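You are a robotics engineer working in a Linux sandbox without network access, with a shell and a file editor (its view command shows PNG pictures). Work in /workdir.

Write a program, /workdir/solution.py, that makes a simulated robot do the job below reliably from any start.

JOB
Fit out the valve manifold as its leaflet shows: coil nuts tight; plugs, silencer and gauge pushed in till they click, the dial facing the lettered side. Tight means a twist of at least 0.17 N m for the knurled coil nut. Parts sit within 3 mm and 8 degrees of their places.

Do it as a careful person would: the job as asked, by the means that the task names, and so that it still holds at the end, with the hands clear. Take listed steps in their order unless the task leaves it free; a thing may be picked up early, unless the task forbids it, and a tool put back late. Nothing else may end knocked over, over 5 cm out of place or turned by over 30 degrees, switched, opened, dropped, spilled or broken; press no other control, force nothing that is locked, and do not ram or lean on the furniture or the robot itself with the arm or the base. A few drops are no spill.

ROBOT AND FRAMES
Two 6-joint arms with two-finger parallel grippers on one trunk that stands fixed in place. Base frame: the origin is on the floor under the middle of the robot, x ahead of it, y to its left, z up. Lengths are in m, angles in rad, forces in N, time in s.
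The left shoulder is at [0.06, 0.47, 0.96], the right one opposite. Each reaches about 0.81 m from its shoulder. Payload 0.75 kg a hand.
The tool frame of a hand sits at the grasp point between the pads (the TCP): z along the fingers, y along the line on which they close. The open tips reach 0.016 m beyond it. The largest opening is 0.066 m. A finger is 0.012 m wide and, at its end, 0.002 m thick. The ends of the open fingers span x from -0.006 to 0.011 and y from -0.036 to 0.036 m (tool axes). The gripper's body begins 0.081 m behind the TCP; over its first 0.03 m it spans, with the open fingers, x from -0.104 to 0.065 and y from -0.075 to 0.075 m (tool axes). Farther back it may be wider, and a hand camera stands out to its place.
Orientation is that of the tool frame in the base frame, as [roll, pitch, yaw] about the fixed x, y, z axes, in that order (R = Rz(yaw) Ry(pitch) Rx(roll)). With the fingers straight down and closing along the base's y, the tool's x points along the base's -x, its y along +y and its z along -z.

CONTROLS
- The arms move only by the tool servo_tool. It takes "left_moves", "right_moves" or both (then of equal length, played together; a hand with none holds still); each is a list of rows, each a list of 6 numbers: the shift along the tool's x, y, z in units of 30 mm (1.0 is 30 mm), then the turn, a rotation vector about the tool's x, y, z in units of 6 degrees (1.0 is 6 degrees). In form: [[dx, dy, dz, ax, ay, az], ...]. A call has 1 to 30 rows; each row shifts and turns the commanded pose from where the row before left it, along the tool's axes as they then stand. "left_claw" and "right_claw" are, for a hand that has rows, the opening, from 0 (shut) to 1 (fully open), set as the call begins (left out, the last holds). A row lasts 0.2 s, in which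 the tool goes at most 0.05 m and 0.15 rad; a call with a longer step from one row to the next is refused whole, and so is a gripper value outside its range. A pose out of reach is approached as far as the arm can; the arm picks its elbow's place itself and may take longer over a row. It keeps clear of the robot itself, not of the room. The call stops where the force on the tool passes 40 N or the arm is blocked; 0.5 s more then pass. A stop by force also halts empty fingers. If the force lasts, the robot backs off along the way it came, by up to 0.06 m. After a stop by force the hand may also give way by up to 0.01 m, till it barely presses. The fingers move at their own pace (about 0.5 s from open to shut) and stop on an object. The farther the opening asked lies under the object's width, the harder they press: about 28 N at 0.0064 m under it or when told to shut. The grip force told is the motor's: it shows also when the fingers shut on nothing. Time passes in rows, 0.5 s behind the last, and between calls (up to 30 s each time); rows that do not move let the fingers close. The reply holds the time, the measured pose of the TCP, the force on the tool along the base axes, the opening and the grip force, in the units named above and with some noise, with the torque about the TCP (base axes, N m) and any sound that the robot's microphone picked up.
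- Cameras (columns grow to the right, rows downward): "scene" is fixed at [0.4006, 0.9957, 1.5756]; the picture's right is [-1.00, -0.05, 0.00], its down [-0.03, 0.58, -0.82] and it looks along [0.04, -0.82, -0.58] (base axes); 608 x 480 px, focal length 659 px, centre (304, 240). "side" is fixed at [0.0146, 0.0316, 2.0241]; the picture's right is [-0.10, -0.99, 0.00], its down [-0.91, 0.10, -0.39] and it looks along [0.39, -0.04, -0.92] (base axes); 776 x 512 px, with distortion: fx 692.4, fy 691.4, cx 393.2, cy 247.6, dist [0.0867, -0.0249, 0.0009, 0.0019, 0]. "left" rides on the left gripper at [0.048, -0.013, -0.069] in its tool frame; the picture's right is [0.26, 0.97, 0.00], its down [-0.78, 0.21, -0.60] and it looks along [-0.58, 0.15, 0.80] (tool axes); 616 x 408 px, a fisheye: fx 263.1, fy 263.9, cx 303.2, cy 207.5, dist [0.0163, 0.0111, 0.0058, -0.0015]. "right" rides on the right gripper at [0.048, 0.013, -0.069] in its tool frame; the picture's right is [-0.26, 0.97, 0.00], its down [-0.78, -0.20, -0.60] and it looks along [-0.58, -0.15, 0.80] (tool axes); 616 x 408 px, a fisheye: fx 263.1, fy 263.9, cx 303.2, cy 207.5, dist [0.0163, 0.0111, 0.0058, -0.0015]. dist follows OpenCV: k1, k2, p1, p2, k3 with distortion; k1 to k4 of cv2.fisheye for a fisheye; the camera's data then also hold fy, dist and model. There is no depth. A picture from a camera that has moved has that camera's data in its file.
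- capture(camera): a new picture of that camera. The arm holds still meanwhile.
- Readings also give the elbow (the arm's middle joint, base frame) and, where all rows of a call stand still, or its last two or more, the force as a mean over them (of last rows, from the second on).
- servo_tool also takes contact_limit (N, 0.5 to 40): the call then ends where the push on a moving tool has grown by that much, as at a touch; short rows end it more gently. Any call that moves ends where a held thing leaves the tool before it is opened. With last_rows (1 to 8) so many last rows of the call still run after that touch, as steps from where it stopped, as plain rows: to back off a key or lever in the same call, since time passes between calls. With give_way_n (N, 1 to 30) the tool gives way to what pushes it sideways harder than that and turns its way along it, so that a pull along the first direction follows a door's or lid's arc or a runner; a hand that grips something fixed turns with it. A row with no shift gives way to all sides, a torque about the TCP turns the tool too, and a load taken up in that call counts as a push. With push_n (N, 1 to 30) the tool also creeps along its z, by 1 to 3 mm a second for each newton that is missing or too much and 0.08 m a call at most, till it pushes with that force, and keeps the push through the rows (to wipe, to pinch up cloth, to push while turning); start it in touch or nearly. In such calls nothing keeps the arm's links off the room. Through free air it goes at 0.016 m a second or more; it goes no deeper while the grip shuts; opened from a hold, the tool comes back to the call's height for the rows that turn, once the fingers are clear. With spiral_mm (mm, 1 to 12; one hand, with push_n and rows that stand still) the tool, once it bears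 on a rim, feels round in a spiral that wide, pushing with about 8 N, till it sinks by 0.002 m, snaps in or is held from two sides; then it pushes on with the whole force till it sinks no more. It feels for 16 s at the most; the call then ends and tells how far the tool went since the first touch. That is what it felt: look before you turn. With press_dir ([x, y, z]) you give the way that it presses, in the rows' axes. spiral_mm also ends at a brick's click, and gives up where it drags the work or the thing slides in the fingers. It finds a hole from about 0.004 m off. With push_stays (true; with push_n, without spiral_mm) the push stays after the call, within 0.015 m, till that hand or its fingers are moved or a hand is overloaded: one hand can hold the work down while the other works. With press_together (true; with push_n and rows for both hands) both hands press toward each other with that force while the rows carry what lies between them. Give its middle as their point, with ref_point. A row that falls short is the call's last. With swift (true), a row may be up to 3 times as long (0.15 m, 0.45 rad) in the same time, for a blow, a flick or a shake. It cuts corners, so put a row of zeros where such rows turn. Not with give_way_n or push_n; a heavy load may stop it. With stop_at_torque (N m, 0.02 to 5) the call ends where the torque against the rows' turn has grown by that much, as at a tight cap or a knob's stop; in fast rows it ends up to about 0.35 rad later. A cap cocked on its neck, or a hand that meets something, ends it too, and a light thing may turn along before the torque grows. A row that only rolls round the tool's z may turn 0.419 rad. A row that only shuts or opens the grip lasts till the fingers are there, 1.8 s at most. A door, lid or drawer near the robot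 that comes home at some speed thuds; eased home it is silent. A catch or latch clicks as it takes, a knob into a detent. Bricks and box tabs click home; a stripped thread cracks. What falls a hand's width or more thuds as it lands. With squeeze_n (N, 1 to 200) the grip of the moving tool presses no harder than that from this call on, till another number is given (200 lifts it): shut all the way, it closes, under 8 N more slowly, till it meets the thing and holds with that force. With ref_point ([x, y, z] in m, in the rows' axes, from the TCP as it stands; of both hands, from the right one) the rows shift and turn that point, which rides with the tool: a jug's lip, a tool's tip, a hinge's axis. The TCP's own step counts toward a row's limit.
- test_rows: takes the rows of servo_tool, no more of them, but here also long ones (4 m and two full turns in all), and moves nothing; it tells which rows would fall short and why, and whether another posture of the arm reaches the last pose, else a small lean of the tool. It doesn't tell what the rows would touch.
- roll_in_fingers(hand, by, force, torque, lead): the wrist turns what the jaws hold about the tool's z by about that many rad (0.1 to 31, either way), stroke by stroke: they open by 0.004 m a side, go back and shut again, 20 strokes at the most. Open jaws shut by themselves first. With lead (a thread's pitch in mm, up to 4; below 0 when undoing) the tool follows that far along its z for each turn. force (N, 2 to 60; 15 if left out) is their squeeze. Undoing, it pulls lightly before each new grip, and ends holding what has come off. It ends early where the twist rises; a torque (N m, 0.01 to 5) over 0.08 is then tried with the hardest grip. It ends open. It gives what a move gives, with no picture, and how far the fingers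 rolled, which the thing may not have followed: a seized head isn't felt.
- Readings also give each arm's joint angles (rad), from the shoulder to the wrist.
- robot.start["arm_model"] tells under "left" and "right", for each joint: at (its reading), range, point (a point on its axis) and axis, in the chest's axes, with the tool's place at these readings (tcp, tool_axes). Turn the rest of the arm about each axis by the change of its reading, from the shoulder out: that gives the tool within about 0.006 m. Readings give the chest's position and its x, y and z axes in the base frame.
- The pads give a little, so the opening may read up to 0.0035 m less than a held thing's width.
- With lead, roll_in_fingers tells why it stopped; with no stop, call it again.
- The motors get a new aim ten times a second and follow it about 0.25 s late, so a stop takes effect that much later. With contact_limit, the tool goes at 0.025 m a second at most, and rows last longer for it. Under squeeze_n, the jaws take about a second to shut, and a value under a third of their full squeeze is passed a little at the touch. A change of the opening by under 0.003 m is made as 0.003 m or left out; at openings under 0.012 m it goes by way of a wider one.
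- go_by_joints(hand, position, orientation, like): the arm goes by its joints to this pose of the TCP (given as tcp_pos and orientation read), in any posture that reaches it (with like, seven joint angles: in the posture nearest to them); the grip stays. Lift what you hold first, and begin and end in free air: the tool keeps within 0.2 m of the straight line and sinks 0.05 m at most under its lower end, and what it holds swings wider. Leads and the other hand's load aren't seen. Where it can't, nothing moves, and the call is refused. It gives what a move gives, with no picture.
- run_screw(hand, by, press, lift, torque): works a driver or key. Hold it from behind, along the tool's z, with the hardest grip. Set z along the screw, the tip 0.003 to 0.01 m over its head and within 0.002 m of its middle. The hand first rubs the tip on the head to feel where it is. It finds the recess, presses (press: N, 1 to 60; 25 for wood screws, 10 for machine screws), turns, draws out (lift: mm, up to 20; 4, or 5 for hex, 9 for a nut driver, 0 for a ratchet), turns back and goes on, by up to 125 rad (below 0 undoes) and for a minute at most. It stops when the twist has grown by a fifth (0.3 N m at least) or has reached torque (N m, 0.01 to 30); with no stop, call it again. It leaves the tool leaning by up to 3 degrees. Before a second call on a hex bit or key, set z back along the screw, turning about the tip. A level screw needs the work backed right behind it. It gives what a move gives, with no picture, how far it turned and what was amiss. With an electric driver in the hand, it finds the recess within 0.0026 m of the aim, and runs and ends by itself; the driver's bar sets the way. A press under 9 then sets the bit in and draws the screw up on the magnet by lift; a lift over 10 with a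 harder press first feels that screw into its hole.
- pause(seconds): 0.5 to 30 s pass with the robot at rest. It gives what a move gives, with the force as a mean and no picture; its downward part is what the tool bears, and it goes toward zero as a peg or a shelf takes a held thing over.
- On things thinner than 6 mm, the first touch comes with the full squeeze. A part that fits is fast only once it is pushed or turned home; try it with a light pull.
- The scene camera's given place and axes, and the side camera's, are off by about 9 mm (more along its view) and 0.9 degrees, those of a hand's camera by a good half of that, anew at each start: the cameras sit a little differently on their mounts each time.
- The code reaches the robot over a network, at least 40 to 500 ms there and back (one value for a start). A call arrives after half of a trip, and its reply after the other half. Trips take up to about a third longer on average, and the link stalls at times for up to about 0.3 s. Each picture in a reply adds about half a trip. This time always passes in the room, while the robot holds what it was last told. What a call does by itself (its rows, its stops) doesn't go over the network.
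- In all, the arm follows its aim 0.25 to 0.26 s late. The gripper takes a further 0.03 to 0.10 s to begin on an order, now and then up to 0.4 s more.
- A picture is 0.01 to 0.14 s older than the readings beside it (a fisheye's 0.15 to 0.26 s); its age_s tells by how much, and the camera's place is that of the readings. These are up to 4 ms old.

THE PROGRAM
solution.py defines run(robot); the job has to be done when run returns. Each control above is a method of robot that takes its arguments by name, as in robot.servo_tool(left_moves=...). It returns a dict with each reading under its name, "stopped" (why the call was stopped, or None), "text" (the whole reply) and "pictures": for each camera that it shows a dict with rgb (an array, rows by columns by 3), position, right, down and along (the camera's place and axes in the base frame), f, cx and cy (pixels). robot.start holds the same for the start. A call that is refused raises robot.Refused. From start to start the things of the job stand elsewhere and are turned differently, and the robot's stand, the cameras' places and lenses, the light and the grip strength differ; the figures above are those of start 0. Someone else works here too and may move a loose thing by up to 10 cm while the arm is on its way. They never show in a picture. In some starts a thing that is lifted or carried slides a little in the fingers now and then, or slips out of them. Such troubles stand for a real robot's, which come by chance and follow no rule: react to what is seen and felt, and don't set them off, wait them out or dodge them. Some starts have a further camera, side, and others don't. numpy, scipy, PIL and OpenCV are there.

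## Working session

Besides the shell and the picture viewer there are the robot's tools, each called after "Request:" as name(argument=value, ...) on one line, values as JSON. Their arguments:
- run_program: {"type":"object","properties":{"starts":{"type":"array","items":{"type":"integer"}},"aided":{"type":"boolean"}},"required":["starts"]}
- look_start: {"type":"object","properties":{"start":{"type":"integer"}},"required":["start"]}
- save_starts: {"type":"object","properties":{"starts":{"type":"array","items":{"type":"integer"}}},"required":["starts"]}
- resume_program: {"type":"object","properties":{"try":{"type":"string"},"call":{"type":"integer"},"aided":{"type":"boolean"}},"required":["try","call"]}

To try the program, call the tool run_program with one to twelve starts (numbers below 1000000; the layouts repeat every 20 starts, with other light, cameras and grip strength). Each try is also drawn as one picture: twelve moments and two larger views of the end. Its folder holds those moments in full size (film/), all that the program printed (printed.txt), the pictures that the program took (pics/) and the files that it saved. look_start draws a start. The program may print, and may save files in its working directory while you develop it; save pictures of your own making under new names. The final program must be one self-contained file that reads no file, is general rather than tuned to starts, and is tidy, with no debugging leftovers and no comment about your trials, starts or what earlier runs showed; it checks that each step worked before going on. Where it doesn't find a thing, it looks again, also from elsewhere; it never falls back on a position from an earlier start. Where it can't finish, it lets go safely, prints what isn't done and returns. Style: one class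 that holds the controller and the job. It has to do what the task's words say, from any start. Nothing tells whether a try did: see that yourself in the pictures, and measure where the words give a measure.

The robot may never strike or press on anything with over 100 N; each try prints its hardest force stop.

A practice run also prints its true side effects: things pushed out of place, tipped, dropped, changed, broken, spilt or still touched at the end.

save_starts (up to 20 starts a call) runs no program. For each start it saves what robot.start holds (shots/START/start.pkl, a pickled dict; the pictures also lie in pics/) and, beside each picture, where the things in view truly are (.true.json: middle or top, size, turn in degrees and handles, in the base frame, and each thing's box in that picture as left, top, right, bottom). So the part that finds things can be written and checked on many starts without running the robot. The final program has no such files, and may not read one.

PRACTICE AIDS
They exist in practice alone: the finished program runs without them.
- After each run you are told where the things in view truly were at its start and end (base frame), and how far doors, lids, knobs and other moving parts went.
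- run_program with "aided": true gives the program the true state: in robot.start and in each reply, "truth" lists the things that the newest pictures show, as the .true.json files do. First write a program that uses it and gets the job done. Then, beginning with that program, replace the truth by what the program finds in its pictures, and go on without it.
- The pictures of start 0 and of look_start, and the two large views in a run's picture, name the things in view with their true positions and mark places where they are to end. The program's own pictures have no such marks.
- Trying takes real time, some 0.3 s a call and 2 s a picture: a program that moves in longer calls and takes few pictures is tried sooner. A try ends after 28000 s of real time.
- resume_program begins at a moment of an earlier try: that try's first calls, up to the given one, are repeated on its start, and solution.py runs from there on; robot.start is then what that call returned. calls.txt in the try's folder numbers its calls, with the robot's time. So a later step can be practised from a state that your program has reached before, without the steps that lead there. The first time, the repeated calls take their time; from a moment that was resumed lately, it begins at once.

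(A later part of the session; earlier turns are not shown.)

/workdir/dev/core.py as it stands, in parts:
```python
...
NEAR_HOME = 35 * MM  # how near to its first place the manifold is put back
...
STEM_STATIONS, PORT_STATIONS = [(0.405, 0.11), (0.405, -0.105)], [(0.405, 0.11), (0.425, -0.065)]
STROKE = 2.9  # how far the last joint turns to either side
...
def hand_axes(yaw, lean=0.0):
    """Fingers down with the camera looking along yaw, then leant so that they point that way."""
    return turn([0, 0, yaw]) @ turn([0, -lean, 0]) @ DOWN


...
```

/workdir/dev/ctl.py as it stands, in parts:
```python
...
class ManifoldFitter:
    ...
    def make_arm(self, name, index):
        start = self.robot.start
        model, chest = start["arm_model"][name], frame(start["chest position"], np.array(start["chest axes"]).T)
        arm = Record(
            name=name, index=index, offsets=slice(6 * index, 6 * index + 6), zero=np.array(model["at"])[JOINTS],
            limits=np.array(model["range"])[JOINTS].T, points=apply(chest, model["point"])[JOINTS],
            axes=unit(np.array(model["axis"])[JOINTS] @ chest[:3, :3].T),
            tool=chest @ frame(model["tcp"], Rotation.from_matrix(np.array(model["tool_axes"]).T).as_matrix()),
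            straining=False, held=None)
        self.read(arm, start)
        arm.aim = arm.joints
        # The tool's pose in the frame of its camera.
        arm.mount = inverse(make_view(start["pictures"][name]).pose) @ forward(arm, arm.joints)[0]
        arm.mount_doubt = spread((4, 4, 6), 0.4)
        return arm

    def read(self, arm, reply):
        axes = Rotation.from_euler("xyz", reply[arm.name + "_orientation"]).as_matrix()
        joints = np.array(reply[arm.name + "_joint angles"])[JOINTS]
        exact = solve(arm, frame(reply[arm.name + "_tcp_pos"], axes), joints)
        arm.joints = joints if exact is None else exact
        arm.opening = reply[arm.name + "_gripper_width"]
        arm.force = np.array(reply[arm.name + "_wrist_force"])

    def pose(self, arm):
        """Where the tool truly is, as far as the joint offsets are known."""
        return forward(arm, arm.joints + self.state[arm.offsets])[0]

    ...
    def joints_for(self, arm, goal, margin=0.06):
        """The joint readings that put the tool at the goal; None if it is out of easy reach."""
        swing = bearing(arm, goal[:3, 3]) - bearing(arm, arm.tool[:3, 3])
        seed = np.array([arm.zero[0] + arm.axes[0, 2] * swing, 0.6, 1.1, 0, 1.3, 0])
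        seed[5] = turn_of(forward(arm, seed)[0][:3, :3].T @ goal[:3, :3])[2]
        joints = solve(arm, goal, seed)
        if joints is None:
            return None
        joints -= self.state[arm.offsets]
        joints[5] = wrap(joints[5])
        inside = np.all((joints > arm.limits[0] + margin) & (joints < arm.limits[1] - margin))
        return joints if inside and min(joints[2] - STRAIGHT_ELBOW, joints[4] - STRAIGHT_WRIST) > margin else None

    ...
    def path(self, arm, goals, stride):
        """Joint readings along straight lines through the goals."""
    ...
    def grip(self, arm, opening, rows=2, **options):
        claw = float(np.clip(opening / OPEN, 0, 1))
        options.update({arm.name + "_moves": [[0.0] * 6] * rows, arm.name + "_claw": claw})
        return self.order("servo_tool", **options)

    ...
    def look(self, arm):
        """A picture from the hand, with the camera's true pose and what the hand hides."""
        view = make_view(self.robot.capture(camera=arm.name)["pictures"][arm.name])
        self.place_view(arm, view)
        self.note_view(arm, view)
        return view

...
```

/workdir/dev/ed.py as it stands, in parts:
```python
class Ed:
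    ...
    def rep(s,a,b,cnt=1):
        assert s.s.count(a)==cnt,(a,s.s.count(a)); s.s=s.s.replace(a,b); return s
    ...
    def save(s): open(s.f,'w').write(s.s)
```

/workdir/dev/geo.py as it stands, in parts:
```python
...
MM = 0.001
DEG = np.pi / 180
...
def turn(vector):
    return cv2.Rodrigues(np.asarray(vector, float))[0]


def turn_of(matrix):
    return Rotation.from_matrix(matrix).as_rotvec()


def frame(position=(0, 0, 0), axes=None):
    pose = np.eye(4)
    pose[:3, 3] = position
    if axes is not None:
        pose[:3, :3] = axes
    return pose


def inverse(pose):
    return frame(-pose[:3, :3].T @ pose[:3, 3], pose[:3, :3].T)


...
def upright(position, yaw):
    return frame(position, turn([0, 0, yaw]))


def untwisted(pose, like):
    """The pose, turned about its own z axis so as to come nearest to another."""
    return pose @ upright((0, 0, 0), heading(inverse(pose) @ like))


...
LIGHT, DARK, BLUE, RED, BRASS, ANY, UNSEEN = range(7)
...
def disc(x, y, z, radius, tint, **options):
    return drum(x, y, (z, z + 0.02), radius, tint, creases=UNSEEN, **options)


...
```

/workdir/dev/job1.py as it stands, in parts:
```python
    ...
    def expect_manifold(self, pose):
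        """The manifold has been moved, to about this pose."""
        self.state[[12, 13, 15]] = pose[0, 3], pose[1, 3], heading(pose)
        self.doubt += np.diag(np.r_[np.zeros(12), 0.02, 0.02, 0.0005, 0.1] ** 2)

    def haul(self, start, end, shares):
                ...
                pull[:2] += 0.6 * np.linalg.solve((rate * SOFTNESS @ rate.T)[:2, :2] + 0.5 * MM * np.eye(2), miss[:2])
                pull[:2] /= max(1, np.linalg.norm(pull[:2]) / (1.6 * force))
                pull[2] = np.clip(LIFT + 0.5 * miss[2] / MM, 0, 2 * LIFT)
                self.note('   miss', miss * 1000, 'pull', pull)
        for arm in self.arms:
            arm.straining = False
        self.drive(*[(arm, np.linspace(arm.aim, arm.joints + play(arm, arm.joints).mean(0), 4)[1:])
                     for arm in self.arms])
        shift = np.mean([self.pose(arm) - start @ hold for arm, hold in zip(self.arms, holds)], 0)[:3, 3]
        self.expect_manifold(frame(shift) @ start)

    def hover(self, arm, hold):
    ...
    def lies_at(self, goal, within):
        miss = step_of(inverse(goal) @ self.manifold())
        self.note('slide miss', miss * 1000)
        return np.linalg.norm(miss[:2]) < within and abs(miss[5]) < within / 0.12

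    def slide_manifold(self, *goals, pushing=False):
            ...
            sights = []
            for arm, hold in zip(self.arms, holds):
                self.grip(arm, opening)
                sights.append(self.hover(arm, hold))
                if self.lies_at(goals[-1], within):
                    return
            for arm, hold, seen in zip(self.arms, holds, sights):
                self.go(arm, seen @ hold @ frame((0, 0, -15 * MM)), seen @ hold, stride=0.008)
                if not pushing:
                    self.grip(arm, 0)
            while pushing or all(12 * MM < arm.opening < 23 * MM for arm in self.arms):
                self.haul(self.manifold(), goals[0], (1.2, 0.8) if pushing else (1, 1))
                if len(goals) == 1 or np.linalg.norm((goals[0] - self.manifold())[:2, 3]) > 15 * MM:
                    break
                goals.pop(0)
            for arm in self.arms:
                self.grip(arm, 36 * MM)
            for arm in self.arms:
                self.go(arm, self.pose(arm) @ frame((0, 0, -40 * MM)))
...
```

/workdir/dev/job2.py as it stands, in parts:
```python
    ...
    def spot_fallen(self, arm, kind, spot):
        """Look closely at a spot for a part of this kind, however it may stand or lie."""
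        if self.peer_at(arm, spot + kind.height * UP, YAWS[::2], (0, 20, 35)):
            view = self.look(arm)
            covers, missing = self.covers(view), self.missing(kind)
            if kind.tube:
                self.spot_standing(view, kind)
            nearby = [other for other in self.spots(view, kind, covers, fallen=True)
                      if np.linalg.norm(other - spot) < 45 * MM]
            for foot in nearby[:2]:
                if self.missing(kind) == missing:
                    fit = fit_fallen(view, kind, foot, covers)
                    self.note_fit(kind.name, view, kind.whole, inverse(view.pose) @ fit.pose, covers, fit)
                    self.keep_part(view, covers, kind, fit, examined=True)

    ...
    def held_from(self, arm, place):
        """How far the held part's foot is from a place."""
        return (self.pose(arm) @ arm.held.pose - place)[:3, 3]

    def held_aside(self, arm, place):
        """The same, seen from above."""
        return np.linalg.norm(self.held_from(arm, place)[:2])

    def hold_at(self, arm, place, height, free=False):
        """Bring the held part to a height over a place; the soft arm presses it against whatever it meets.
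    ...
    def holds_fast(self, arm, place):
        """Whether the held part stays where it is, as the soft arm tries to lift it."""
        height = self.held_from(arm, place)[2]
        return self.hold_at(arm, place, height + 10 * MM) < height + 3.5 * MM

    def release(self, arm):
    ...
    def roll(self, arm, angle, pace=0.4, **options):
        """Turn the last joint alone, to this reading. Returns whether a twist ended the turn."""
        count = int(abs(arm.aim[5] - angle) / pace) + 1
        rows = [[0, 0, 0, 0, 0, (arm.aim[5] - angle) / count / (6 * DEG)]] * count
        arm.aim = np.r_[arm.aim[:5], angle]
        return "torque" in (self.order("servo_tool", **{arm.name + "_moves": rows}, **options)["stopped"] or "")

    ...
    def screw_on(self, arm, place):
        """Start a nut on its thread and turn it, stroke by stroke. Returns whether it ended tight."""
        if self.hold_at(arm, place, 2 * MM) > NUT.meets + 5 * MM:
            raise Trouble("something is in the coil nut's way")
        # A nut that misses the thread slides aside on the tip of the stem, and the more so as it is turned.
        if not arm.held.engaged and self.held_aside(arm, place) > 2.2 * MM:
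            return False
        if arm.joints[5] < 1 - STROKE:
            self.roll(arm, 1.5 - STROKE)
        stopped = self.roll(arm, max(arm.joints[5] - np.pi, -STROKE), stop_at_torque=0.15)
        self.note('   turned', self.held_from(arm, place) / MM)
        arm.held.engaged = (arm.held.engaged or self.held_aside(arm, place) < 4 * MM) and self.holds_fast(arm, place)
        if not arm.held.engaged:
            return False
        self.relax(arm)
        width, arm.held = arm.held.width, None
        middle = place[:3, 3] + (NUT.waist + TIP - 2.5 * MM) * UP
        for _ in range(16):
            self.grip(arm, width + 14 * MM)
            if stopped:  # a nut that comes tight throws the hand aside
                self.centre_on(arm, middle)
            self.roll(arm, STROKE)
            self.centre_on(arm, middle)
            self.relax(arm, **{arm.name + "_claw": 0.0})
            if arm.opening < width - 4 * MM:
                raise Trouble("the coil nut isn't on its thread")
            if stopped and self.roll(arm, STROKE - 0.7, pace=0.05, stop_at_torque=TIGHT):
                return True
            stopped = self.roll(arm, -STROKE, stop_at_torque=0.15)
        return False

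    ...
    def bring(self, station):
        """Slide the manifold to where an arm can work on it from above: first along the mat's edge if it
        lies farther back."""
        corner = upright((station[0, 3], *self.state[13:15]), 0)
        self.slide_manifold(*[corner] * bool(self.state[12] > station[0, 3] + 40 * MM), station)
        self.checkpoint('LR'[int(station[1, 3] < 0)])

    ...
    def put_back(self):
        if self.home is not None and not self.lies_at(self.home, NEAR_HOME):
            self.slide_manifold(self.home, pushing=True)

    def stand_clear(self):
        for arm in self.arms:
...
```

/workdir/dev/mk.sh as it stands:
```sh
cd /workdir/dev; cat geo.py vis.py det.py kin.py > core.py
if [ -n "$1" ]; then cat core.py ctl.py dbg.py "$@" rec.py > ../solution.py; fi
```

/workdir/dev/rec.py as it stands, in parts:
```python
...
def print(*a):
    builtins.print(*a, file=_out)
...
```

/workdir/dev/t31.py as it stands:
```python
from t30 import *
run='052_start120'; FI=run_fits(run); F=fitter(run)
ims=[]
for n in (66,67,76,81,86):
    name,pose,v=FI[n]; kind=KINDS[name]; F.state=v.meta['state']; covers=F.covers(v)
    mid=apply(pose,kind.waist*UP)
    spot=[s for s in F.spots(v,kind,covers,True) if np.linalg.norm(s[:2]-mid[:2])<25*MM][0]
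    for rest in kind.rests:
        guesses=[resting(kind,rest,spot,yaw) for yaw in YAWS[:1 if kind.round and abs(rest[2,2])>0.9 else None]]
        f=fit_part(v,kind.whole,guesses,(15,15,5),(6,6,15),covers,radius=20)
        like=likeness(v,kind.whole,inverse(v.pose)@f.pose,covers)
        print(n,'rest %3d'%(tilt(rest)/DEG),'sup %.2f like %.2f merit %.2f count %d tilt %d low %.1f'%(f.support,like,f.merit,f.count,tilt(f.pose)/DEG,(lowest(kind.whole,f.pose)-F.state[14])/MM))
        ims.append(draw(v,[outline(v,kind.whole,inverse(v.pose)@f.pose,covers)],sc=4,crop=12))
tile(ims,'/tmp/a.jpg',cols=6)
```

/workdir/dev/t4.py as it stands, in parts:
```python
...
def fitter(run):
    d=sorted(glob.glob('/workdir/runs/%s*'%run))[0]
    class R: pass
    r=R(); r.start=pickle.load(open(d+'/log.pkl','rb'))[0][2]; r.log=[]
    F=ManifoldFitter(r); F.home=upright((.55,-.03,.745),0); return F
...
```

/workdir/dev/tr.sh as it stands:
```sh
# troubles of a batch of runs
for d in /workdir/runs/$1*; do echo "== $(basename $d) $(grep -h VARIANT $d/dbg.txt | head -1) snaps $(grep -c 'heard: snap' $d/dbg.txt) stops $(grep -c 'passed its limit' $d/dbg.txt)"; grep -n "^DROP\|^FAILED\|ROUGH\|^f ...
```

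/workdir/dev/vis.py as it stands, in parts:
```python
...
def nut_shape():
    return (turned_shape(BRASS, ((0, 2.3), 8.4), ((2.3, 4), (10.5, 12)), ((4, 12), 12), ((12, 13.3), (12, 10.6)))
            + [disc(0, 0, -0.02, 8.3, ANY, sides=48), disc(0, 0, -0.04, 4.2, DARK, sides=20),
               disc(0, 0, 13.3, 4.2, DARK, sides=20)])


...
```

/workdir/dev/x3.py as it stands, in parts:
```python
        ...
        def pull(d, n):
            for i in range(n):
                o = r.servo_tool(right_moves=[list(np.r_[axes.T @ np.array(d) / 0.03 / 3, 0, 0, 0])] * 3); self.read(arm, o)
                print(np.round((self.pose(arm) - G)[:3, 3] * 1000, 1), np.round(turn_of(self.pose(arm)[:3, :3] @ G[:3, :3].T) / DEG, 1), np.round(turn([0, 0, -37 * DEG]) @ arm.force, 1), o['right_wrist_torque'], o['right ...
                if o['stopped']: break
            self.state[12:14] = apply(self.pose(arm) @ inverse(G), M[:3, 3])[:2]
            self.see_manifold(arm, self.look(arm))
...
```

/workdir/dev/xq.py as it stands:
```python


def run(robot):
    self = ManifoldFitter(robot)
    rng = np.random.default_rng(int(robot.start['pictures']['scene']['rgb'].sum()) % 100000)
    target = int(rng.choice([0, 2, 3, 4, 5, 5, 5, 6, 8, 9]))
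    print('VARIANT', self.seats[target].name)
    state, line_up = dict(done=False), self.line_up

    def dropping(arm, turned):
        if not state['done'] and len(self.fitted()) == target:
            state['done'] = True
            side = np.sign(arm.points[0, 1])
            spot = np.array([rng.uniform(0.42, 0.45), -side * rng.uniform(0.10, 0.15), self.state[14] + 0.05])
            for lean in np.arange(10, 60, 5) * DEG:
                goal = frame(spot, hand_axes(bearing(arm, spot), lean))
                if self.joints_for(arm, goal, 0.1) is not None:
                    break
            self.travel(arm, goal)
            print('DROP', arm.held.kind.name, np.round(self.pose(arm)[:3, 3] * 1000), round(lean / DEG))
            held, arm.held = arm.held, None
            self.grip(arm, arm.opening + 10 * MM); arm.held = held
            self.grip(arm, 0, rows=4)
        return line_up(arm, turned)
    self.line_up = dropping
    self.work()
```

```bash
cd /workdir/dev; cat > /tmp/e.py <<'E'
import sys; sys.path.insert(0,'/workdir/dev')
from ed import Ed
Ed('vis.py').rep('''disc(0, 0, -0.04, 4.2, DARK, sides=20),
               disc(0, 0, 13.3, 4.2, DARK, sides=20)])''','''disc(0, 0, -0.04, 4.2, DARK, sides=44),
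               disc(0, 0, 13.3, 4.2, DARK, sides=44)])''').save()
Ed('geo.py').rep('''def untwisted(''','''def midway(first, second):
    """The upright pose between two others that heads from the one to the other."""
    return upright((first + second)[:3, 3] / 2, np.arctan2(*(second - first)[1::-1, 3]))


def untwisted(''').save()
Ed('ctl.py').rep('''        self.read(arm, start)
''','''        arm.sense = np.sign(arm.axes[5] @ arm.tool[:3, 2])  # which way the last joint turns about the tool's z
        self.read(arm, start)
''').rep('''seed[5] = turn_of(''','''seed[5] = arm.sense * turn_of(''').save()
Ed('job1.py').rep('''        shift = np.mean([self.pose(arm) - start @ hold for arm, hold in zip(self.arms, holds)], 0)[:3, 3]
        self.expect_manifold(frame(shift) @ start)
''','''        self.expect_manifold(midway(*map(self.pose, self.arms)) @ inverse(midway(*holds)))
''').rep('''                if not pushing:
                    self.grip(arm, 0)
''','''                if not pushing and self.grip(arm, 0)["stopped"]:  # a stop by force halts the fingers too
                    self.grip(arm, 0)
''').save()
Ed('job2.py').rep('''YAWS[::2], (0, 20, 35)):
            view = self.look(arm)
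            covers, missing''','''YAWS[::2], (0, 20, 35)[self.taken[kind.name] % 3:]):
            view = self.look(arm)
            covers, missing''').rep('''"""Look closely at a spot for a part of this kind, however it may stand or lie."""''',
'''"""Look closely at a spot for a part of this kind, however it may lie; after each grasp, from another angle."""''').rep('''as the soft arm tries to lift it."""
        height = self.held_from(arm, place)[2]
        return self.hold_at(arm, place, height + 10 * MM) < height + 3.5 * MM
''','''as the soft arm tries to lift it with a light pull."""
        height = self.held_from(arm, place)[2]
        for lift in np.array([10, 6, 6, 6]) * MM:
            if self.hold_at(arm, place, self.held_from(arm, place)[2] + lift) > height + 6 * MM:
                return False
            if arm.force[2] < -11:
                break
        return True
''').rep('''"""Turn the last joint alone, to this reading. Returns whether a twist ended the turn."""
        count = int(abs(arm.aim[5] - angle) / pace) + 1
        rows = [[0, 0, 0, 0, 0, (arm.aim[5] - angle) / count / (6 * DEG)]] * count
        arm.aim = np.r_[arm.aim[:5], angle]
''','''"""Turn the last joint alone, to this angle about the tool's z. Returns whether a twist ended the turn."""
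        way = angle - arm.sense * arm.aim[5]
        count = int(abs(way) / pace) + 1
        rows = [[0, 0, 0, 0, 0, way / count / (6 * DEG)]] * count
        arm.aim = np.r_[arm.aim[:5], arm.sense * angle]
''').rep('''        if arm.joints[5] < 1 - STROKE:
            self.roll(arm, 1.5 - STROKE)
        stopped = self.roll(arm, max(arm.joints[5] - np.pi, -STROKE), stop_at_torque=0.15)
''','''        if arm.sense * arm.joints[5] > STROKE - 1:
            self.roll(arm, STROKE - 1.5)
        stopped = self.roll(arm, min(arm.sense * arm.joints[5] + np.pi, STROKE), stop_at_torque=0.15)
''').rep('''(arm.held.engaged or self.held_aside(arm, place) < 4 * MM) and self.holds_fast''','''self.holds_fast''').rep('''            self.roll(arm, STROKE)
''','''            self.roll(arm, -STROKE)
''').rep('''self.roll(arm, STROKE - 0.7, pace''','''self.roll(arm, 0.7 - STROKE, pace''').rep('''stopped = self.roll(arm, -STROKE, stop''','''stopped = self.roll(arm, STROKE, stop''').rep('''        if self.home is not None and not self.lies_at(self.home, NEAR_HOME):
''','''        if self.home is not None and not self.lies_at(self.home, NEAR_HOME):
            if self.state[13] < PORT_STATIONS[1][1] - 20 * MM:  # from there it would run into the parts' holder
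                self.bring(upright(PORT_STATIONS[1] + (self.state[14],), 0))
''').save()
E
python3 /tmp/e.py && sh mk.sh job1.py job2.py xt.py && python3 t31.py && cat > t33.py <<'E'
from t4 import *
F=fitter('052_start120'); rng=np.random.default_rng(0)
F.state[14]=.745
for arm in F.arms:
    sense=arm.sense; diff=0;n=0;only=[0,0]
    for _ in range(600):
        g=frame((rng.uniform(.3,.6),np.sign(arm.points[0,1])*rng.uniform(0,.4),rng.uniform(.76,.95)),hand_axes(rng.uniform(-np.pi,np.pi),rng.uniform(0,.8)))
        arm.sense=sense; a=F.joints_for(arm,g); arm.sense=1; b=F.joints_for(arm,g)
        n+=a is not None
        if (a is None)!=(b is None): only[a is None]+=1
        elif a is not None and np.abs(a-b).max()>1e-3: diff+=1
    print(arm.name,sense,n,only,diff)
a,b=frame((0,0.06,0)),frame((0.01,-0.06,0.02)); M=upright((.5,.1,.7),0.3)
print(midway(M@a,M@b)@inverse(midway(a,b))-M)
E
python3 t33.py
```

```text
66 rest   0 sup 0.95 like 0.99 merit 3.51 count 197 tilt 3 low 1.2
66 rest  90 sup 0.77 like 0.94 merit 2.67 count 188 tilt 100 low -4.9
66 rest 180 sup 0.63 like 0.96 merit 2.37 count 232 tilt 177 low 3.3
67 rest   0 sup 0.82 like 0.99 merit 2.99 count 182 tilt 0 low -0.4
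67 rest  90 sup 0.70 like 0.93 merit 2.42 count 193 tilt 73 low -6.7
67 rest 180 sup 0.56 like 0.97 merit 2.14 count 231 tilt 171 low -1.1
76 rest   0 sup 0.77 like 0.97 merit 2.74 count 181 tilt 1 low -1.0
76 rest  90 sup 0.70 like 0.93 merit 2.40 count 190 tilt 71 low -6.0
76 rest 180 sup 0.53 like 0.97 merit 2.02 count 232 tilt 171 low -0.4
81 rest   0 sup 0.78 like 0.97 merit 2.78 count 181 tilt 2 low -1.3
81 rest  90 sup 0.72 like 0.92 merit 2.46 count 194 tilt 73 low -7.6
81 rest 180 sup 0.56 like 0.97 merit 2.12 count 231 tilt 171 low -1.0
86 rest   0 sup 0.76 like 0.99 merit 2.73 count 180 tilt 1 low -0.2
86 rest  90 sup 0.70 like 0.93 merit 2.42 count 192 tilt 73 low -6.4
86 rest 180 sup 0.56 like 0.96 merit 2.11 count 232 tilt 170 low -1.6
left -1.0 456 [0, 0] 0
right 1.0 452 [0, 0] 0
[[-0. -0.  0.  0.]
 [ 0. -0.  0.  0.]
 [ 0.  0.  0.  0.]
 [ 0.  0.  0.  0.]]
```

```bash
cd /workdir/dev; sed -i 's/rng.choice(\[0, 2, 3, 4, 5, 5, 5, 6, 8, 9\])/rng.choice([1, 3, 3, 4, 4, 5, 5, 5])/' xq.py; sh mk.sh job1.py job2.py xq.py; python3 -c "import ast;ast.parse(open('../solution.py').read())"
```

```text
(no output)
```

Request:
run_program(starts=[127,128,129,130,131,132,133,134,135,136])

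```text
start 127: the program ran to its end; ended at 1026 s after 482 calls; force stops 1, the hardest at 40 N; side effects: none; picture: runs/053_start127/film.png
truly, at the start (base frame, m): solenoid coil middle [0.572, 0.267, 0.766], turned -20.0 degrees; solenoid coil middle [0.577, 0.193, 0.766], turned -98.0 degrees; solenoid coil middle [0.571, 0.121, 0.766], turned -170.0 degrees; knurled coil nut middle [0.49, 0.26, 0.755], turned -90.0 degrees; knurled coil nut middle [0.49, 0.194, 0.755], turned -90.0 degrees; knurled coil nut middle [0.49, 0.128, 0.755], turned -90.0 degrees; pressure gauge middle [0.59, -0.21, 0.787], turned -90.0 degrees; blanking plug middle [0.52, -0.21, 0.772], turned -90.0 degrees; blanking plug middle [0.52, -0.29, 0.772], turned -90.0 degrees; bronze silencer middle [0.59, -0.29, 0.78], turned -90.0 degrees; valve manifold middle [0.55, -0.03, 0.79], turned -90.0 degrees; valve kit board middle [0.52, -0.03, 0.754], turned -90.0 degrees
truly, at the end (base frame, m): solenoid coil middle [0.567, 0.019, 0.806], turned -91.0 degrees; solenoid coil middle [0.566, -0.037, 0.806], turned -91.0 degrees; solenoid coil middle [0.565, -0.093, 0.806], turned -91.0 degrees; knurled coil nut middle [0.559, -0.037, 0.832], turned -155.0 degrees; knurled coil nut middle [0.56, 0.019, 0.832], turned -124.0 degrees; knurled coil nut middle [0.558, -0.093, 0.832], turned 22.0 degrees; pressure gauge middle [0.508, 0.03, 0.82], turned -91.0 degrees; blanking plug middle [0.508, -0.018, 0.805], turned -61.0 degrees; blanking plug middle [0.507, -0.06, 0.805], turned -61.0 degrees; bronze silencer middle [0.506, -0.102, 0.813], turned -60.0 degrees; sliding jaw middle [0.61, 0.478, 0.751], turned 92.0 degrees; fixed jaw middle [0.61,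 0.542, 0.751], turned 92.0 degrees; clamping knob middle [0.697, 0.458, 0.758], turned -90.0 degrees; aluminium billet middle [0.701, 0.54, 0.757], turned 2.0 degrees

start 128: the program ran to its end; ended at 1199 s after 524 calls; force stops 1, the hardest at 43 N; side effects: none; picture: runs/053_start128/film.png
truly, at the start (base frame, m): solenoid coil middle [0.572, 0.267, 0.766], turned -20.0 degrees; solenoid coil middle [0.577, 0.193, 0.766], turned -98.0 degrees; solenoid coil middle [0.571, 0.121, 0.766], turned -170.0 degrees; knurled coil nut middle [0.49, 0.26, 0.755], turned -90.0 degrees; knurled coil nut middle [0.49, 0.194, 0.755], turned -90.0 degrees; knurled coil nut middle [0.49, 0.128, 0.755], turned -90.0 degrees; pressure gauge middle [0.59, -0.21, 0.787], turned -90.0 degrees; blanking plug middle [0.52, -0.21, 0.772], turned -90.0 degrees; blanking plug middle [0.52, -0.29, 0.772], turned -90.0 degrees; bronze silencer middle [0.59, -0.29, 0.78], turned -90.0 degrees; valve kit board middle [0.52, -0.03, 0.754], turned -90.0 degrees; valve manifold middle [0.55, -0.03, 0.79], turned -90.0 degrees
truly, at the end (base frame, m): solenoid coil middle [0.581, 0.022, 0.806], turned -91.0 degrees; solenoid coil middle [0.58, -0.034, 0.806], turned -91.0 degrees; solenoid coil middle [0.58, -0.09, 0.806], turned -91.0 degrees; knurled coil nut middle [0.573, -0.034, 0.832], turned -117.0 degrees; knurled coil nut middle [0.574, 0.022, 0.832], turned -96.0 degrees; knurled coil nut middle [0.573, -0.09, 0.832], turned 29.0 degrees; pressure gauge middle [0.522, 0.033, 0.82], turned -91.0 degrees; blanking plug middle [0.522, -0.015, 0.805], turned -78.0 degrees; blanking plug middle [0.521, -0.057, 0.805], turned -59.0 degrees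; bronze silencer middle [0.521, -0.099, 0.813], turned -73.0 degrees; sliding jaw middle [0.61, 0.478, 0.751], turned 92.0 degrees; fixed jaw middle [0.61, 0.542, 0.751], turned 92.0 degrees; clamping knob middle [0.697, 0.458, 0.758], turned -90.0 degrees; aluminium billet middle [0.701, 0.54, 0.757], turned 2.0 degrees

start 129: the program ran to its end; ended at 966 s after 495 calls; force stops 3, the hardest at 40 N; side effects: none; picture: runs/053_start129/film.png
truly, at the start (base frame, m): solenoid coil middle [0.572, 0.267, 0.766], turned -20.0 degrees; solenoid coil middle [0.577, 0.193, 0.766], turned -98.0 degrees; solenoid coil middle [0.571, 0.121, 0.766], turned -170.0 degrees; knurled coil nut middle [0.49, 0.26, 0.755], turned -90.0 degrees; knurled coil nut middle [0.49, 0.194, 0.755], turned -90.0 degrees; knurled coil nut middle [0.49, 0.128, 0.755], turned -90.0 degrees; pressure gauge middle [0.59, -0.21, 0.787], turned -90.0 degrees; blanking plug middle [0.52, -0.21, 0.772], turned -90.0 degrees; blanking plug middle [0.52, -0.29, 0.772], turned -90.0 degrees; bronze silencer middle [0.59, -0.29, 0.78], turned -90.0 degrees; valve kit board middle [0.52, -0.03, 0.754], turned -90.0 degrees; valve manifold middle [0.55, -0.03, 0.79], turned -90.0 degrees
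truly, at the end (base frame, m): solenoid coil middle [0.573, 0.023, 0.806], turned -88.0 degrees; solenoid coil middle [0.576, -0.033, 0.806], turned -87.0 degrees; solenoid coil middle [0.579, -0.089, 0.806], turned -87.0 degrees; knurled coil nut middle [0.567, 0.023, 0.832], turned -124.0 degrees; knurled coil nut middle [0.569, -0.033, 0.832], turned -14.0 degrees; knurled coil nut middle [0.572, -0.089, 0.832], turned 23.0 degrees; pressure gauge middle [0.514, 0.03, 0.82], turned -87.0 degrees; blanking plug middle [0.517, -0.018, 0.805], turned -72.0 degrees; blanking plug middle [0.519, -0.06, 0.805], turned -72.0 degrees; bronze silencer middle [0.521, -0.102, 0.813], turned -67.0 degrees; sliding jaw middle [0.61, 0.478, 0.751], turned 92.0 degrees; fixed jaw middle [0.61, 0.542, 0.751], turned 92.0 degrees; clamping knob middle [0.697, 0.458, 0.758], turned -90.0 degrees; aluminium billet middle [0.701, 0.54, 0.757], turned 2.0 degrees

start 130: the program ran to its end; ended at 942 s after 487 calls; force stops 1, the hardest at 40 N; side effects: none; picture: runs/053_start130/film.png
truly, at the start (base frame, m): solenoid coil middle [0.572, 0.267, 0.766], turned -20.0 degrees; solenoid coil middle [0.577, 0.193, 0.766], turned -98.0 degrees; solenoid coil middle [0.571, 0.121, 0.766], turned -170.0 degrees; knurled coil nut middle [0.49, 0.26, 0.755], turned -90.0 degrees; knurled coil nut middle [0.49, 0.194, 0.755], turned -90.0 degrees; knurled coil nut middle [0.49, 0.128, 0.755], turned -90.0 degrees; pressure gauge middle [0.59, -0.21, 0.787], turned -90.0 degrees; blanking plug middle [0.52, -0.21, 0.772], turned -90.0 degrees; blanking plug middle [0.52, -0.29, 0.772], turned -90.0 degrees; bronze silencer middle [0.59, -0.29, 0.78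], turned -90.0 degrees; valve manifold middle [0.55, -0.03, 0.79], turned -90.0 degrees; valve kit board middle [0.52, -0.03, 0.754], turned -90.0 degrees; sliding jaw middle [0.61, 0.478, 0.751], turned 92.0 degrees
truly, at the end (base frame, m): solenoid coil middle [0.559, 0.017, 0.806], turned -89.0 degrees; solenoid coil middle [0.56, -0.039, 0.806], turned -90.0 degrees; solenoid coil middle [0.56, -0.095, 0.806], turned -90.0 degrees; knurled coil nut middle [0.553, 0.017, 0.832], turned 38.0 degrees; knurled coil nut middle [0.553, -0.095, 0.832], turned 3.0 degrees; knurled coil nut middle [0.553, -0.039, 0.832], turned 27.0 degrees; pressure gauge middle [0.501, 0.027, 0.82], turned -90.0 degrees; blanking plug middle [0.501, -0.021, 0.805], turned -75.0 degrees; blanking plug middle [0.501, -0.063, 0.805], turned -60.0 degrees; bronze silencer middle [0.501, -0.105, 0.813], turned -88.0 degrees; sliding jaw middle [0.61, 0.478, 0.751], turned 92.0 degrees; fixed jaw middle [0.61, 0.542, 0.751], turned 92.0 degrees; clamping knob middle [0.697, 0.458, 0.758], turned -90.0 degrees; aluminium billet middle [0.701, 0.54, 0.757], turned 2.0 degrees

start 131: the program ran to its end; ended at 1016 s after 501 calls; force stops 0; side effects: none; picture: runs/053_start131/film.png
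truly, at the start (base frame, m): solenoid coil middle [0.572, 0.267, 0.766], turned -20.0 degrees; solenoid coil middle [0.577, 0.193, 0.766], turned -98.0 degrees; solenoid coil middle [0.571, 0.121, 0.766], turned -170.0 degrees; knurled coil nut middle [0.49, 0.26, 0.755], turned -90.0 degrees; knurled coil nut middle [0.49, 0.194, 0.755], turned -90.0 degrees; knurled coil nut middle [0.49, 0.128, 0.755], turned -90.0 degrees; pressure gauge middle [0.59, -0.21, 0.787], turned -90.0 degrees; blanking plug middle [0.52, -0.21, 0.772], turned -90.0 degrees; blanking plug middle [0.52, -0.29, 0.772], turned -90.0 degrees; bronze silencer middle [0.59, -0.29, 0.78], turned -90.0 degrees; valve kit board middle [0.52, -0.03, 0.754], turned -90.0 degrees; valve manifold middle [0.55, -0.03, 0.79], turned -90.0 degrees; leaflet middle [0.814, -0.16, 0.873], turned -96.0 degrees
truly, at the end (base frame, m): solenoid coil middle [0.579, 0.022, 0.806], turned -91.0 degrees; solenoid coil middle [0.579, -0.034, 0.806], turned -90.0 degrees; solenoid coil middle [0.579, -0.09, 0.806], turned -91.0 degrees; knurled coil nut middle [0.573, 0.023, 0.832], turned 115.0 degrees; knurled coil nut middle [0.572, -0.033, 0.832], turned -116.0 degrees; knurled coil nut middle [0.572, -0.089, 0.832], turned 20.0 degrees; pressure gauge middle [0.521, 0.033, 0.82], turned -90.0 degrees; blanking plug middle [0.52, -0.015, 0.805], turned -63.0 degrees; blanking plug middle [0.52, -0.057, 0.805], turned -75.0 degrees; bronze silencer middle [0.52, -0.099, 0.813], turned -74.0 degrees; sliding jaw middle [0.61, 0.478, 0.751], turned 92.0 degrees; fixed jaw middle [0.61, 0.542, 0.751], turned 92.0 degrees; clamping knob middle [0.697, 0.458, 0.758], turned -90.0 degrees; aluminium billet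 middle [0.701, 0.54, 0.757], turned 2.0 degrees

start 132: the program ran to its end; ended at 916 s after 474 calls; force stops 0; side effects: none; picture: runs/053_start132/film.png
truly, at the start (base frame, m): solenoid coil middle [0.572, 0.267, 0.766], turned -20.0 degrees; solenoid coil middle [0.577, 0.193, 0.766], turned -98.0 degrees; solenoid coil middle [0.571, 0.121, 0.766], turned -170.0 degrees; knurled coil nut middle [0.49, 0.26, 0.755], turned -90.0 degrees; knurled coil nut middle [0.49, 0.194, 0.755], turned -90.0 degrees; knurled coil nut middle [0.49, 0.128, 0.755], turned -90.0 degrees; pressure gauge middle [0.59, -0.21, 0.787], turned -90.0 degrees; blanking plug middle [0.52, -0.21, 0.772], turned -90.0 degrees; blanking plug middle [0.52, -0.29, 0.772], turned -90.0 degrees; bronze silencer middle [0.59, -0.29, 0.78], turned -90.0 degrees; valve manifold middle [0.55, -0.03, 0.79], turned -90.0 degrees; valve kit board middle [0.52, -0.03, 0.754], turned -90.0 degrees
truly, at the end (base frame, m): solenoid coil middle [0.581, 0.025, 0.806], turned -92.0 degrees; solenoid coil middle [0.581, -0.03, 0.806], turned -90.0 degrees; solenoid coil middle [0.58, -0.086, 0.806], turned -90.0 degrees; knurled coil nut middle [0.574, -0.03, 0.832], turned -162.0 degrees; knurled coil nut middle [0.574, 0.026, 0.832], turned -4.0 degrees; knurled coil nut middle [0.574, -0.086, 0.832], turned 16.0 degrees; pressure gauge middle [0.522, 0.036, 0.82], turned -91.0 degrees; blanking plug middle [0.522, -0.012, 0.805], turned -77.0 degrees; blanking plug middle [0.522, -0.054, 0.805], turned -60.0 degrees; bronze silencer middle [0.522, -0.096, 0.813], turned -74.0 degrees; sliding jaw middle [0.61, 0.478, 0.751], turned 92.0 degrees; fixed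 jaw middle [0.61, 0.542, 0.751], turned 92.0 degrees; clamping knob middle [0.697, 0.458, 0.758], turned -90.0 degrees; aluminium billet middle [0.701, 0.54, 0.757], turned 2.0 degrees

start 133: the program ran to its end; ended at 1191 s after 572 calls; force stops 3, the hardest at 40 N; side effects: none; picture: runs/053_start133/film.png
truly, at the start (base frame, m): solenoid coil middle [0.572, 0.267, 0.766], turned -20.0 degrees; solenoid coil middle [0.577, 0.193, 0.766], turned -98.0 degrees; solenoid coil middle [0.571, 0.121, 0.766], turned -170.0 degrees; knurled coil nut middle [0.49, 0.26, 0.755], turned -90.0 degrees; knurled coil nut middle [0.49, 0.194, 0.755], turned -90.0 degrees; knurled coil nut middle [0.49, 0.128, 0.755], turned -90.0 degrees; pressure gauge middle [0.59, -0.21, 0.787], turned -90.0 degrees; blanking plug middle [0.52, -0.21, 0.772], turned -90.0 degrees; blanking plug middle [0.52, -0.29, 0.772], turned -90.0 degrees; bronze silencer middle [0.59, -0.29, 0.78], turned -90.0 degrees; valve kit board middle [0.52, -0.03, 0.754], turned -90.0 degrees; valve manifold middle [0.55, -0.03, 0.79], turned -90.0 degrees
truly, at the end (base frame, m): solenoid coil middle [0.558, 0.011, 0.806], turned -91.0 degrees; solenoid coil middle [0.557, -0.045, 0.806], turned -91.0 degrees; solenoid coil middle [0.555, -0.101, 0.806], turned -91.0 degrees; knurled coil nut middle [0.55, -0.044, 0.832], turned -114.0 degrees; knurled coil nut middle [0.551, 0.012, 0.832], turned 21.0 degrees; knurled coil nut middle [0.548, -0.1, 0.832], turned 24.0 degrees; pressure gauge middle [0.5, 0.023, 0.82], turned -93.0 degrees; blanking plug middle [0.498, -0.025, 0.805], turned -63.0 degrees; blanking plug middle [0.497, -0.067, 0.805], turned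 -62.0 degrees; bronze silencer middle [0.496, -0.109, 0.813], turned -73.0 degrees; sliding jaw middle [0.61, 0.478, 0.751], turned 92.0 degrees; fixed jaw middle [0.61, 0.542, 0.751], turned 92.0 degrees; clamping knob middle [0.697, 0.458, 0.758], turned -90.0 degrees; aluminium billet middle [0.701, 0.54, 0.757], turned 2.0 degrees

start 134: the program ran to its end; ended at 1153 s after 519 calls; force stops 2, the hardest at 40 N; side effects: none; picture: runs/053_start134/film.png
truly, at the start (base frame, m): solenoid coil middle [0.572, 0.267, 0.766], turned -20.0 degrees; solenoid coil middle [0.577, 0.193, 0.766], turned -98.0 degrees; solenoid coil middle [0.571, 0.121, 0.766], turned -170.0 degrees; knurled coil nut middle [0.49, 0.26, 0.755], turned -90.0 degrees; knurled coil nut middle [0.49, 0.194, 0.755], turned -90.0 degrees; knurled coil nut middle [0.49, 0.128, 0.755], turned -90.0 degrees; pressure gauge middle [0.59, -0.21, 0.787], turned -90.0 degrees; blanking plug middle [0.52, -0.21, 0.772], turned -90.0 degrees; blanking plug middle [0.52, -0.29, 0.772], turned -90.0 degrees; bronze silencer middle [0.59, -0.29, 0.78], turned -90.0 degrees; valve kit board middle [0.52, -0.03, 0.754], turned -90.0 degrees; valve manifold middle [0.55, -0.03, 0.79], turned -90.0 degrees
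truly, at the end (base frame, m): solenoid coil middle [0.575, 0.013, 0.806], turned -93.0 degrees; solenoid coil middle [0.571, -0.042, 0.806], turned -92.0 degrees; solenoid coil middle [0.568, -0.098, 0.806], turned -93.0 degrees; knurled coil nut middle [0.564, -0.042, 0.832], turned -108.0 degrees; knurled coil nut middle [0.568, 0.014, 0.832], turned 23.0 degrees; knurled coil nut middle [0.561, -0.098, 0.832], turned 21.0 degrees; pressure gauge middle [0.517, 0.027, 0.82], turned -94.0 degrees; blanking plug middle [0.514, -0.021, 0.805], turned -64.0 degrees; blanking plug middle [0.511, -0.062, 0.805], turned -63.0 degrees; bronze silencer middle [0.508, -0.104, 0.813], turned -74.0 degrees; sliding jaw middle [0.61, 0.478, 0.751], turned 92.0 degrees; fixed jaw middle [0.61, 0.542, 0.751], turned 92.0 degrees; clamping knob middle [0.697, 0.458, 0.758], turned -90.0 degrees; aluminium billet middle [0.701, 0.54, 0.757], turned 2.0 degrees

start 135: the program ran to its end; ended at 1266 s after 534 calls; force stops 0; side effects: none; picture: runs/053_start135/film.png
truly, at the start (base frame, m): solenoid coil middle [0.572, 0.267, 0.766], turned -20.0 degrees; solenoid coil middle [0.577, 0.193, 0.766], turned -98.0 degrees; solenoid coil middle [0.571, 0.121, 0.766], turned -170.0 degrees; knurled coil nut middle [0.49, 0.26, 0.755], turned -90.0 degrees; knurled coil nut middle [0.49, 0.194, 0.755], turned -90.0 degrees; knurled coil nut middle [0.49, 0.128, 0.755], turned -90.0 degrees; pressure gauge middle [0.59, -0.21, 0.787], turned -90.0 degrees; blanking plug middle [0.52, -0.21, 0.772], turned -90.0 degrees; blanking plug middle [0.52, -0.29, 0.772], turned -90.0 degrees; bronze silencer middle [0.59, -0.29, 0.78], turned -90.0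 degrees; valve kit board middle [0.52, -0.03, 0.754], turned -90.0 degrees; valve manifold middle [0.55, -0.03, 0.79], turned -90.0 degrees; leaflet middle [0.789, -0.143, 0.873], turned -88.0 degrees
truly, at the end (base frame, m): solenoid coil middle [0.581, 0.022, 0.806], turned -89.0 degrees; solenoid coil middle [0.581, -0.034, 0.806], turned -90.0 degrees; solenoid coil middle [0.58, -0.09, 0.806], turned -90.0 degrees; knurled coil nut middle [0.574, 0.022, 0.832], turned -111.0 degrees; knurled coil nut middle [0.574, -0.034, 0.832], turned 7.0 degrees; knurled coil nut middle [0.573, -0.09, 0.832], turned 21.0 degrees; pressure gauge middle [0.522, 0.033, 0.82], turned -90.0 degrees; blanking plug middle [0.522, -0.015, 0.805], turned -75.0 degrees; blanking plug middle [0.522, -0.057, 0.805], turned -57.0 degrees; bronze silencer middle [0.521, -0.099, 0.813], turned -71.0 degrees; sliding jaw middle [0.61, 0.478, 0.751], turned 92.0 degrees; fixed jaw middle [0.61, 0.542, 0.751], turned 92.0 degrees; clamping knob middle [0.697, 0.458, 0.758], turned -90.0 degrees; aluminium billet middle [0.701, 0.54, 0.757], turned 2.0 degrees

start 136: the program ran to its end; ended at 1026 s after 500 calls; force stops 1, the hardest at 40 N; side effects: none; picture: runs/053_start136/film.png
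truly, at the start (base frame, m): solenoid coil middle [0.572, 0.267, 0.766], turned -20.0 degrees; solenoid coil middle [0.577, 0.193, 0.766], turned -98.0 degrees; solenoid coil middle [0.571, 0.121, 0.766], turned -170.0 degrees; knurled coil nut middle [0.49, 0.26, 0.755], turned -90.0 degrees; knurled coil nut middle [0.49, 0.194, 0.755], turned -90.0 degrees; knurled coil nut middle [0.49, 0.128, 0.755], turned -90.0 degrees; pressure gauge middle [0.59, -0.21, 0.787], turned -90.0 degrees; blanking plug middle [0.52, -0.21, 0.772], turned -90.0 degrees; blanking plug middle [0.52, -0.29, 0.772], turned -90.0 degrees; bronze silencer middle [0.59, -0.29, 0.78], turned -90.0 degrees; valve manifold middle [0.55, -0.03, 0.79], turned -90.0 degrees; valve kit board middle [0.52, -0.03, 0.754], turned -90.0 degrees
truly, at the end (base frame, m): solenoid coil middle [0.561, 0.013, 0.806], turned -91.0 degrees; solenoid coil middle [0.559, -0.043, 0.806], turned -92.0 degrees; solenoid coil middle [0.558, -0.099, 0.806], turned -91.0 degrees; knurled coil nut middle [0.553, -0.043, 0.832], turned -111.0 degrees; knurled coil nut middle [0.551, -0.099, 0.832], turned -22.0 degrees; knurled coil nut middle [0.554, 0.013, 0.832], turned 52.0 degrees; pressure gauge middle [0.502, 0.025, 0.82], turned -92.0 degrees; blanking plug middle [0.501, -0.023, 0.805], turned -78.0 degrees; blanking plug middle [0.5, -0.065, 0.805], turned -61.0 degrees; bronze silencer middle [0.499, -0.107, 0.813], turned -75.0 degrees; sliding jaw middle [0.61, 0.478, 0.751], turned 92.0 degrees; fixed jaw middle [0.61, 0.542, 0.751], turned 92.0 degrees; clamping knob middle [0.697, 0.458, 0.758], turned -90.0 degrees; aluminium billet middle [0.701, 0.54, 0.757], turned 2.0 degrees
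```

```bash
cd /workdir/dev; sh tr.sh 053; echo; grep -h "r servo.*stop_at_torque=0.21" ../runs/053*/dbg.txt | cut -c1-200; echo; grep -n "passed its limit" ../runs/053*/dbg.txt | cut -c1-170
```

```text
== 053_start127 VARIANT coil nut 2 snaps 4 stops 2
378:DROP coil nut [ 446. -134.  792.] 45
381:fitting the coil nut 2: the coil nut slipped out of the fingers
505:plan False ROUGH 71.8 [-0.    0.01  0.02  1.18  2.03 -0.55] [ 0.46 -0.15  0.75] 1 -> [0.42 0.25 0.75] 1
803:fitting the silencer in port R: the silencer isn't where it was
814:fitting the silencer in port R: the silencer isn't where it was
== 053_start128 VARIANT coil nut 2 snaps 4 stops 1
386:DROP coil nut [ 443. -124.  792.] 40
389:fitting the coil nut 2: the coil nut slipped out of the fingers
508:fitting the coil nut 2: the coil nut doesn't go on
== 053_start129 VARIANT coil 2 snaps 4 stops 3
221:DROP coil [ 436. -109.  794.] 35
== 053_start130 VARIANT coil nut 3 snaps 4 stops 2
474:DROP coil nut [ 437. -100.  794.] 30
477:fitting the coil nut 3: the coil nut slipped out of the fingers
== 053_start131 VARIANT coil nut 3 snaps 4 stops 0
276: #119 heard: thud
277:fitting the coil nut 1: the coil nut slipped out of the fingers
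412:fitting the coil nut 2: the coil nut isn't where it was
506:DROP coil nut [ 445. -111.  793.] 35
509:fitting the coil nut 3: the coil nut slipped out of the fingers
== 053_start132 VARIANT coil nut 2 snaps 4 stops 0
383:DROP coil nut [ 445. -101.  791.] 35
386:fitting the coil nut 2: the coil nut slipped out of the fingers
== 053_start133 VARIANT coil nut 2 snaps 4 stops 6
372:fitting the coil nut 2: the coil nut slipped out of the fingers
389:DROP coil nut [ 429. -113.  791.] 35
392:fitting the coil nut 2: the coil nut slipped out of the fingers
514:fitting the coil nut 3: the coil nut isn't where it was
521:fitting the coil nut 3: the left hand can't take it where it lies
529:plan False ROUGH 14.35 [-0.   -0.    0.02 -1.13  2.76  0.14] [ 0.51 -0.08  0.75] 5 -> [ 0.57 -0.31  0.75] 
== 053_start134 VARIANT coil nut 2 snaps 4 stops 4
371:DROP coil nut [ 450. -136.  792.] 50
374:fitting the coil nut 2: the coil nut slipped out of the fingers
498:fitting the coil nut 3: the left hand can't take it where it lies
504:plan False ROUGH 7.29 [ 0.   -0.    0.02 -0.06 -3.12  0.  ] [ 0.46 -0.15  0.75] 1 -> [ 0.42 -0.31  0.75] 1
== 053_start135 VARIANT coil 2 snaps 4 stops 0
201:DROP coil [ 424. -134.  791.] 40
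226:fitting the coil 2: something is in the coil's way
828:fitting the gauge in port P: the gauge slipped out of the fingers
847:plan False ROUGH 29.95 [ 0.01 -0.01  0.03  0.57 -2.04 -1.21] [ 0.69 -0.25  0.75] 83 -> [ 0.39 -0.32  0.76]
== 053_start136 VARIANT coil nut 1 snaps 4 stops 2
287:DROP coil nut [ 444. -135.  793.] 45
290:fitting the coil nut 1: the coil nut slipped out of the fingers
472:fitting the coil nut 3: the left hand can't take it where it lies
478:plan False ROUGH 7.55 [-0.    0.    0.02  2.82 -1.25  0.45] [ 0.46 -0.15  0.74] 17 -> [ 0.42 -0.31  0.75] 

 #397[872] r servo 15 stop_at_torque=0.21 p [421.7 -44.5 845.8] F [-1  1  0] w 22.2 g 28 Tz -0.12 stopped in row 7 (right hand): the torque grew by the amount asked; the commanded pose is 
 #376[862] r servo 15 stop_at_torque=0.21 p [426.2 -46.4 846.8] F [1 2 0] w 22.2 g 33 Tz -0.13 stopped in row 4 (right hand): the torque grew by the amount asked; the commanded pose is 
 #367[771] r servo 14 stop_at_torque=0.21 p [432.  -46.4 848.5] F [-4 -5  0] w 22.1 g 30 Tz -0.17 stopped in row 12 (right hand): the torque grew by the amount asked; the commanded pose is

../runs/053_start127/dbg.txt:931: #473[1008] l servo 7  p [475.5  -7.7 785.7] F [ 4 -5 -1] w 23.8 g 0 Tz -0.08 stopped in row 3 (right hand): the force on the tool passed
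../runs/053_start127/dbg.txt:932: #473[1008] r servo 7  p [ 491.2 -124.9  780.9] F [ 8  6 -2] w 23.8 g 0 Tz -0.03 stopped in row 3 (right hand): the force on the tool pas
../runs/053_start128/dbg.txt:865: #451[1041] r servo 10 push_n=30.00 p [399.9 -77.5 820.7] F [3 3 6] w 12.2 g 34 Tz 0.02 stopped in row 8 (right hand): the force on the t
../runs/053_start129/dbg.txt:263: #106[212] l servo 7  p [417.2 105.1 832.6] F [ 8 -7  6] w 29.4 g 30 Tz 0.07 stopped in row 7 (left hand): the force on the tool passed i
../runs/053_start129/dbg.txt:265: #107[214] l servo 7  p [417.8 105.2 832.1] F [ 5 -6  5] w 29.3 g 30 Tz 0.10 stopped in row 7 (left hand): the force on the tool passed i
../runs/053_start129/dbg.txt:267: #108[216] l servo 6  p [418.1 105.3 831.9] F [ 4 -5  6] w 29.3 g 30 Tz -0.08 stopped in row 5 (left hand): the force on the tool passed 
../runs/053_start130/dbg.txt:895: #462[902] l servo 7  p [394.4 -32.2 781.6] F [ 2 -2  0] w 23.5 g 0 Tz -0.14 stopped in row 5 (right hand): the force on the tool passed 
../runs/053_start130/dbg.txt:896: #462[902] r servo 7  p [ 418.3 -143.8  782.9] F [5 3 0] w 21.3 g 2 Tz -0.06 stopped in row 5 (right hand): the force on the tool passed 
../runs/053_start133/dbg.txt:592: #314[709] l servo 7  p [375.9  29.9 805.9] F [ 6 -4  1] w 12.8 g 28 Tz 0.03 stopped in row 5 (left hand): the force on the tool passed i
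../runs/053_start133/dbg.txt:593: #314[709] r servo 7  p [ 379.5 -115.5  806.7] F [-3 -8  3] w 0.0 g 20 Tz 0.25 stopped in row 5 (left hand): the force on the tool passed
../runs/053_start133/dbg.txt:1001: #522[1114] l servo 7  p [382.5 -33.5 782.7] F [ 4 -7 -2] w 24.0 g 0 Tz -0.04 stopped in row 4 (right hand): the force on the tool passe
../runs/053_start133/dbg.txt:1002: #522[1114] r servo 7  p [ 399.9 -147.3  782.2] F [ 6  6 -3] w 23.1 g 0 Tz 0.05 stopped in row 4 (right hand): the force on the tool pas
../runs/053_start133/dbg.txt:1075: #563[1174] l servo 7  p [456.9 -15.8 776.8] F [-4  6  0] w 23.8 g 0 Tz -0.10 stopped in row 5 (right hand): the force on the tool passe
../runs/053_start133/dbg.txt:1076: #563[1174] r servo 7  p [ 473.4 -132.   780.8] F [ 9  5 -3] w 20.9 g 0 Tz 0.06 stopped in row 5 (right hand): the force on the tool pas
../runs/053_start134/dbg.txt:960: #495[1110] l servo 7  p [446.5 -12.7 782. ] F [ 5 -7 -1] w 24.0 g 0 Tz 0.22 stopped in row 7 (right hand): the force on the tool passed 
../runs/053_start134/dbg.txt:961: #495[1110] r servo 7  p [ 461.8 -132.3  781. ] F [ 7  5 -2] w 23.7 g 0 Tz 0.05 stopped in row 7 (right hand): the force on the tool pass
../runs/053_start134/dbg.txt:990: #510[1134] l servo 7  p [480.2  -1.  777.7] F [1 1 0] w 24.0 g 0 Tz -0.08 stopped in row 3 (right hand): the force on the tool passed it
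../runs/053_start134/dbg.txt:991: #510[1134] r servo 7  p [ 493.2 -123.1  785.2] F [8 5 0] w 23.7 g 0 Tz 0.02 stopped in row 3 (right hand): the force on the tool passed 
../runs/053_start136/dbg.txt:967: #491[1009] l servo 7  p [464.4  -8.4 781.6] F [ 2  0 -1] w 23.8 g 0 Tz -0.09 stopped in row 7 (right hand): the force on the tool passed
../runs/053_start136/dbg.txt:968: #491[1009] r servo 7  p [ 479.3 -130.2  779.2] F [ 0 -2  4] w 17.9 g 8 Tz 0.02 stopped in row 7 (right hand): the force on the tool pass
```

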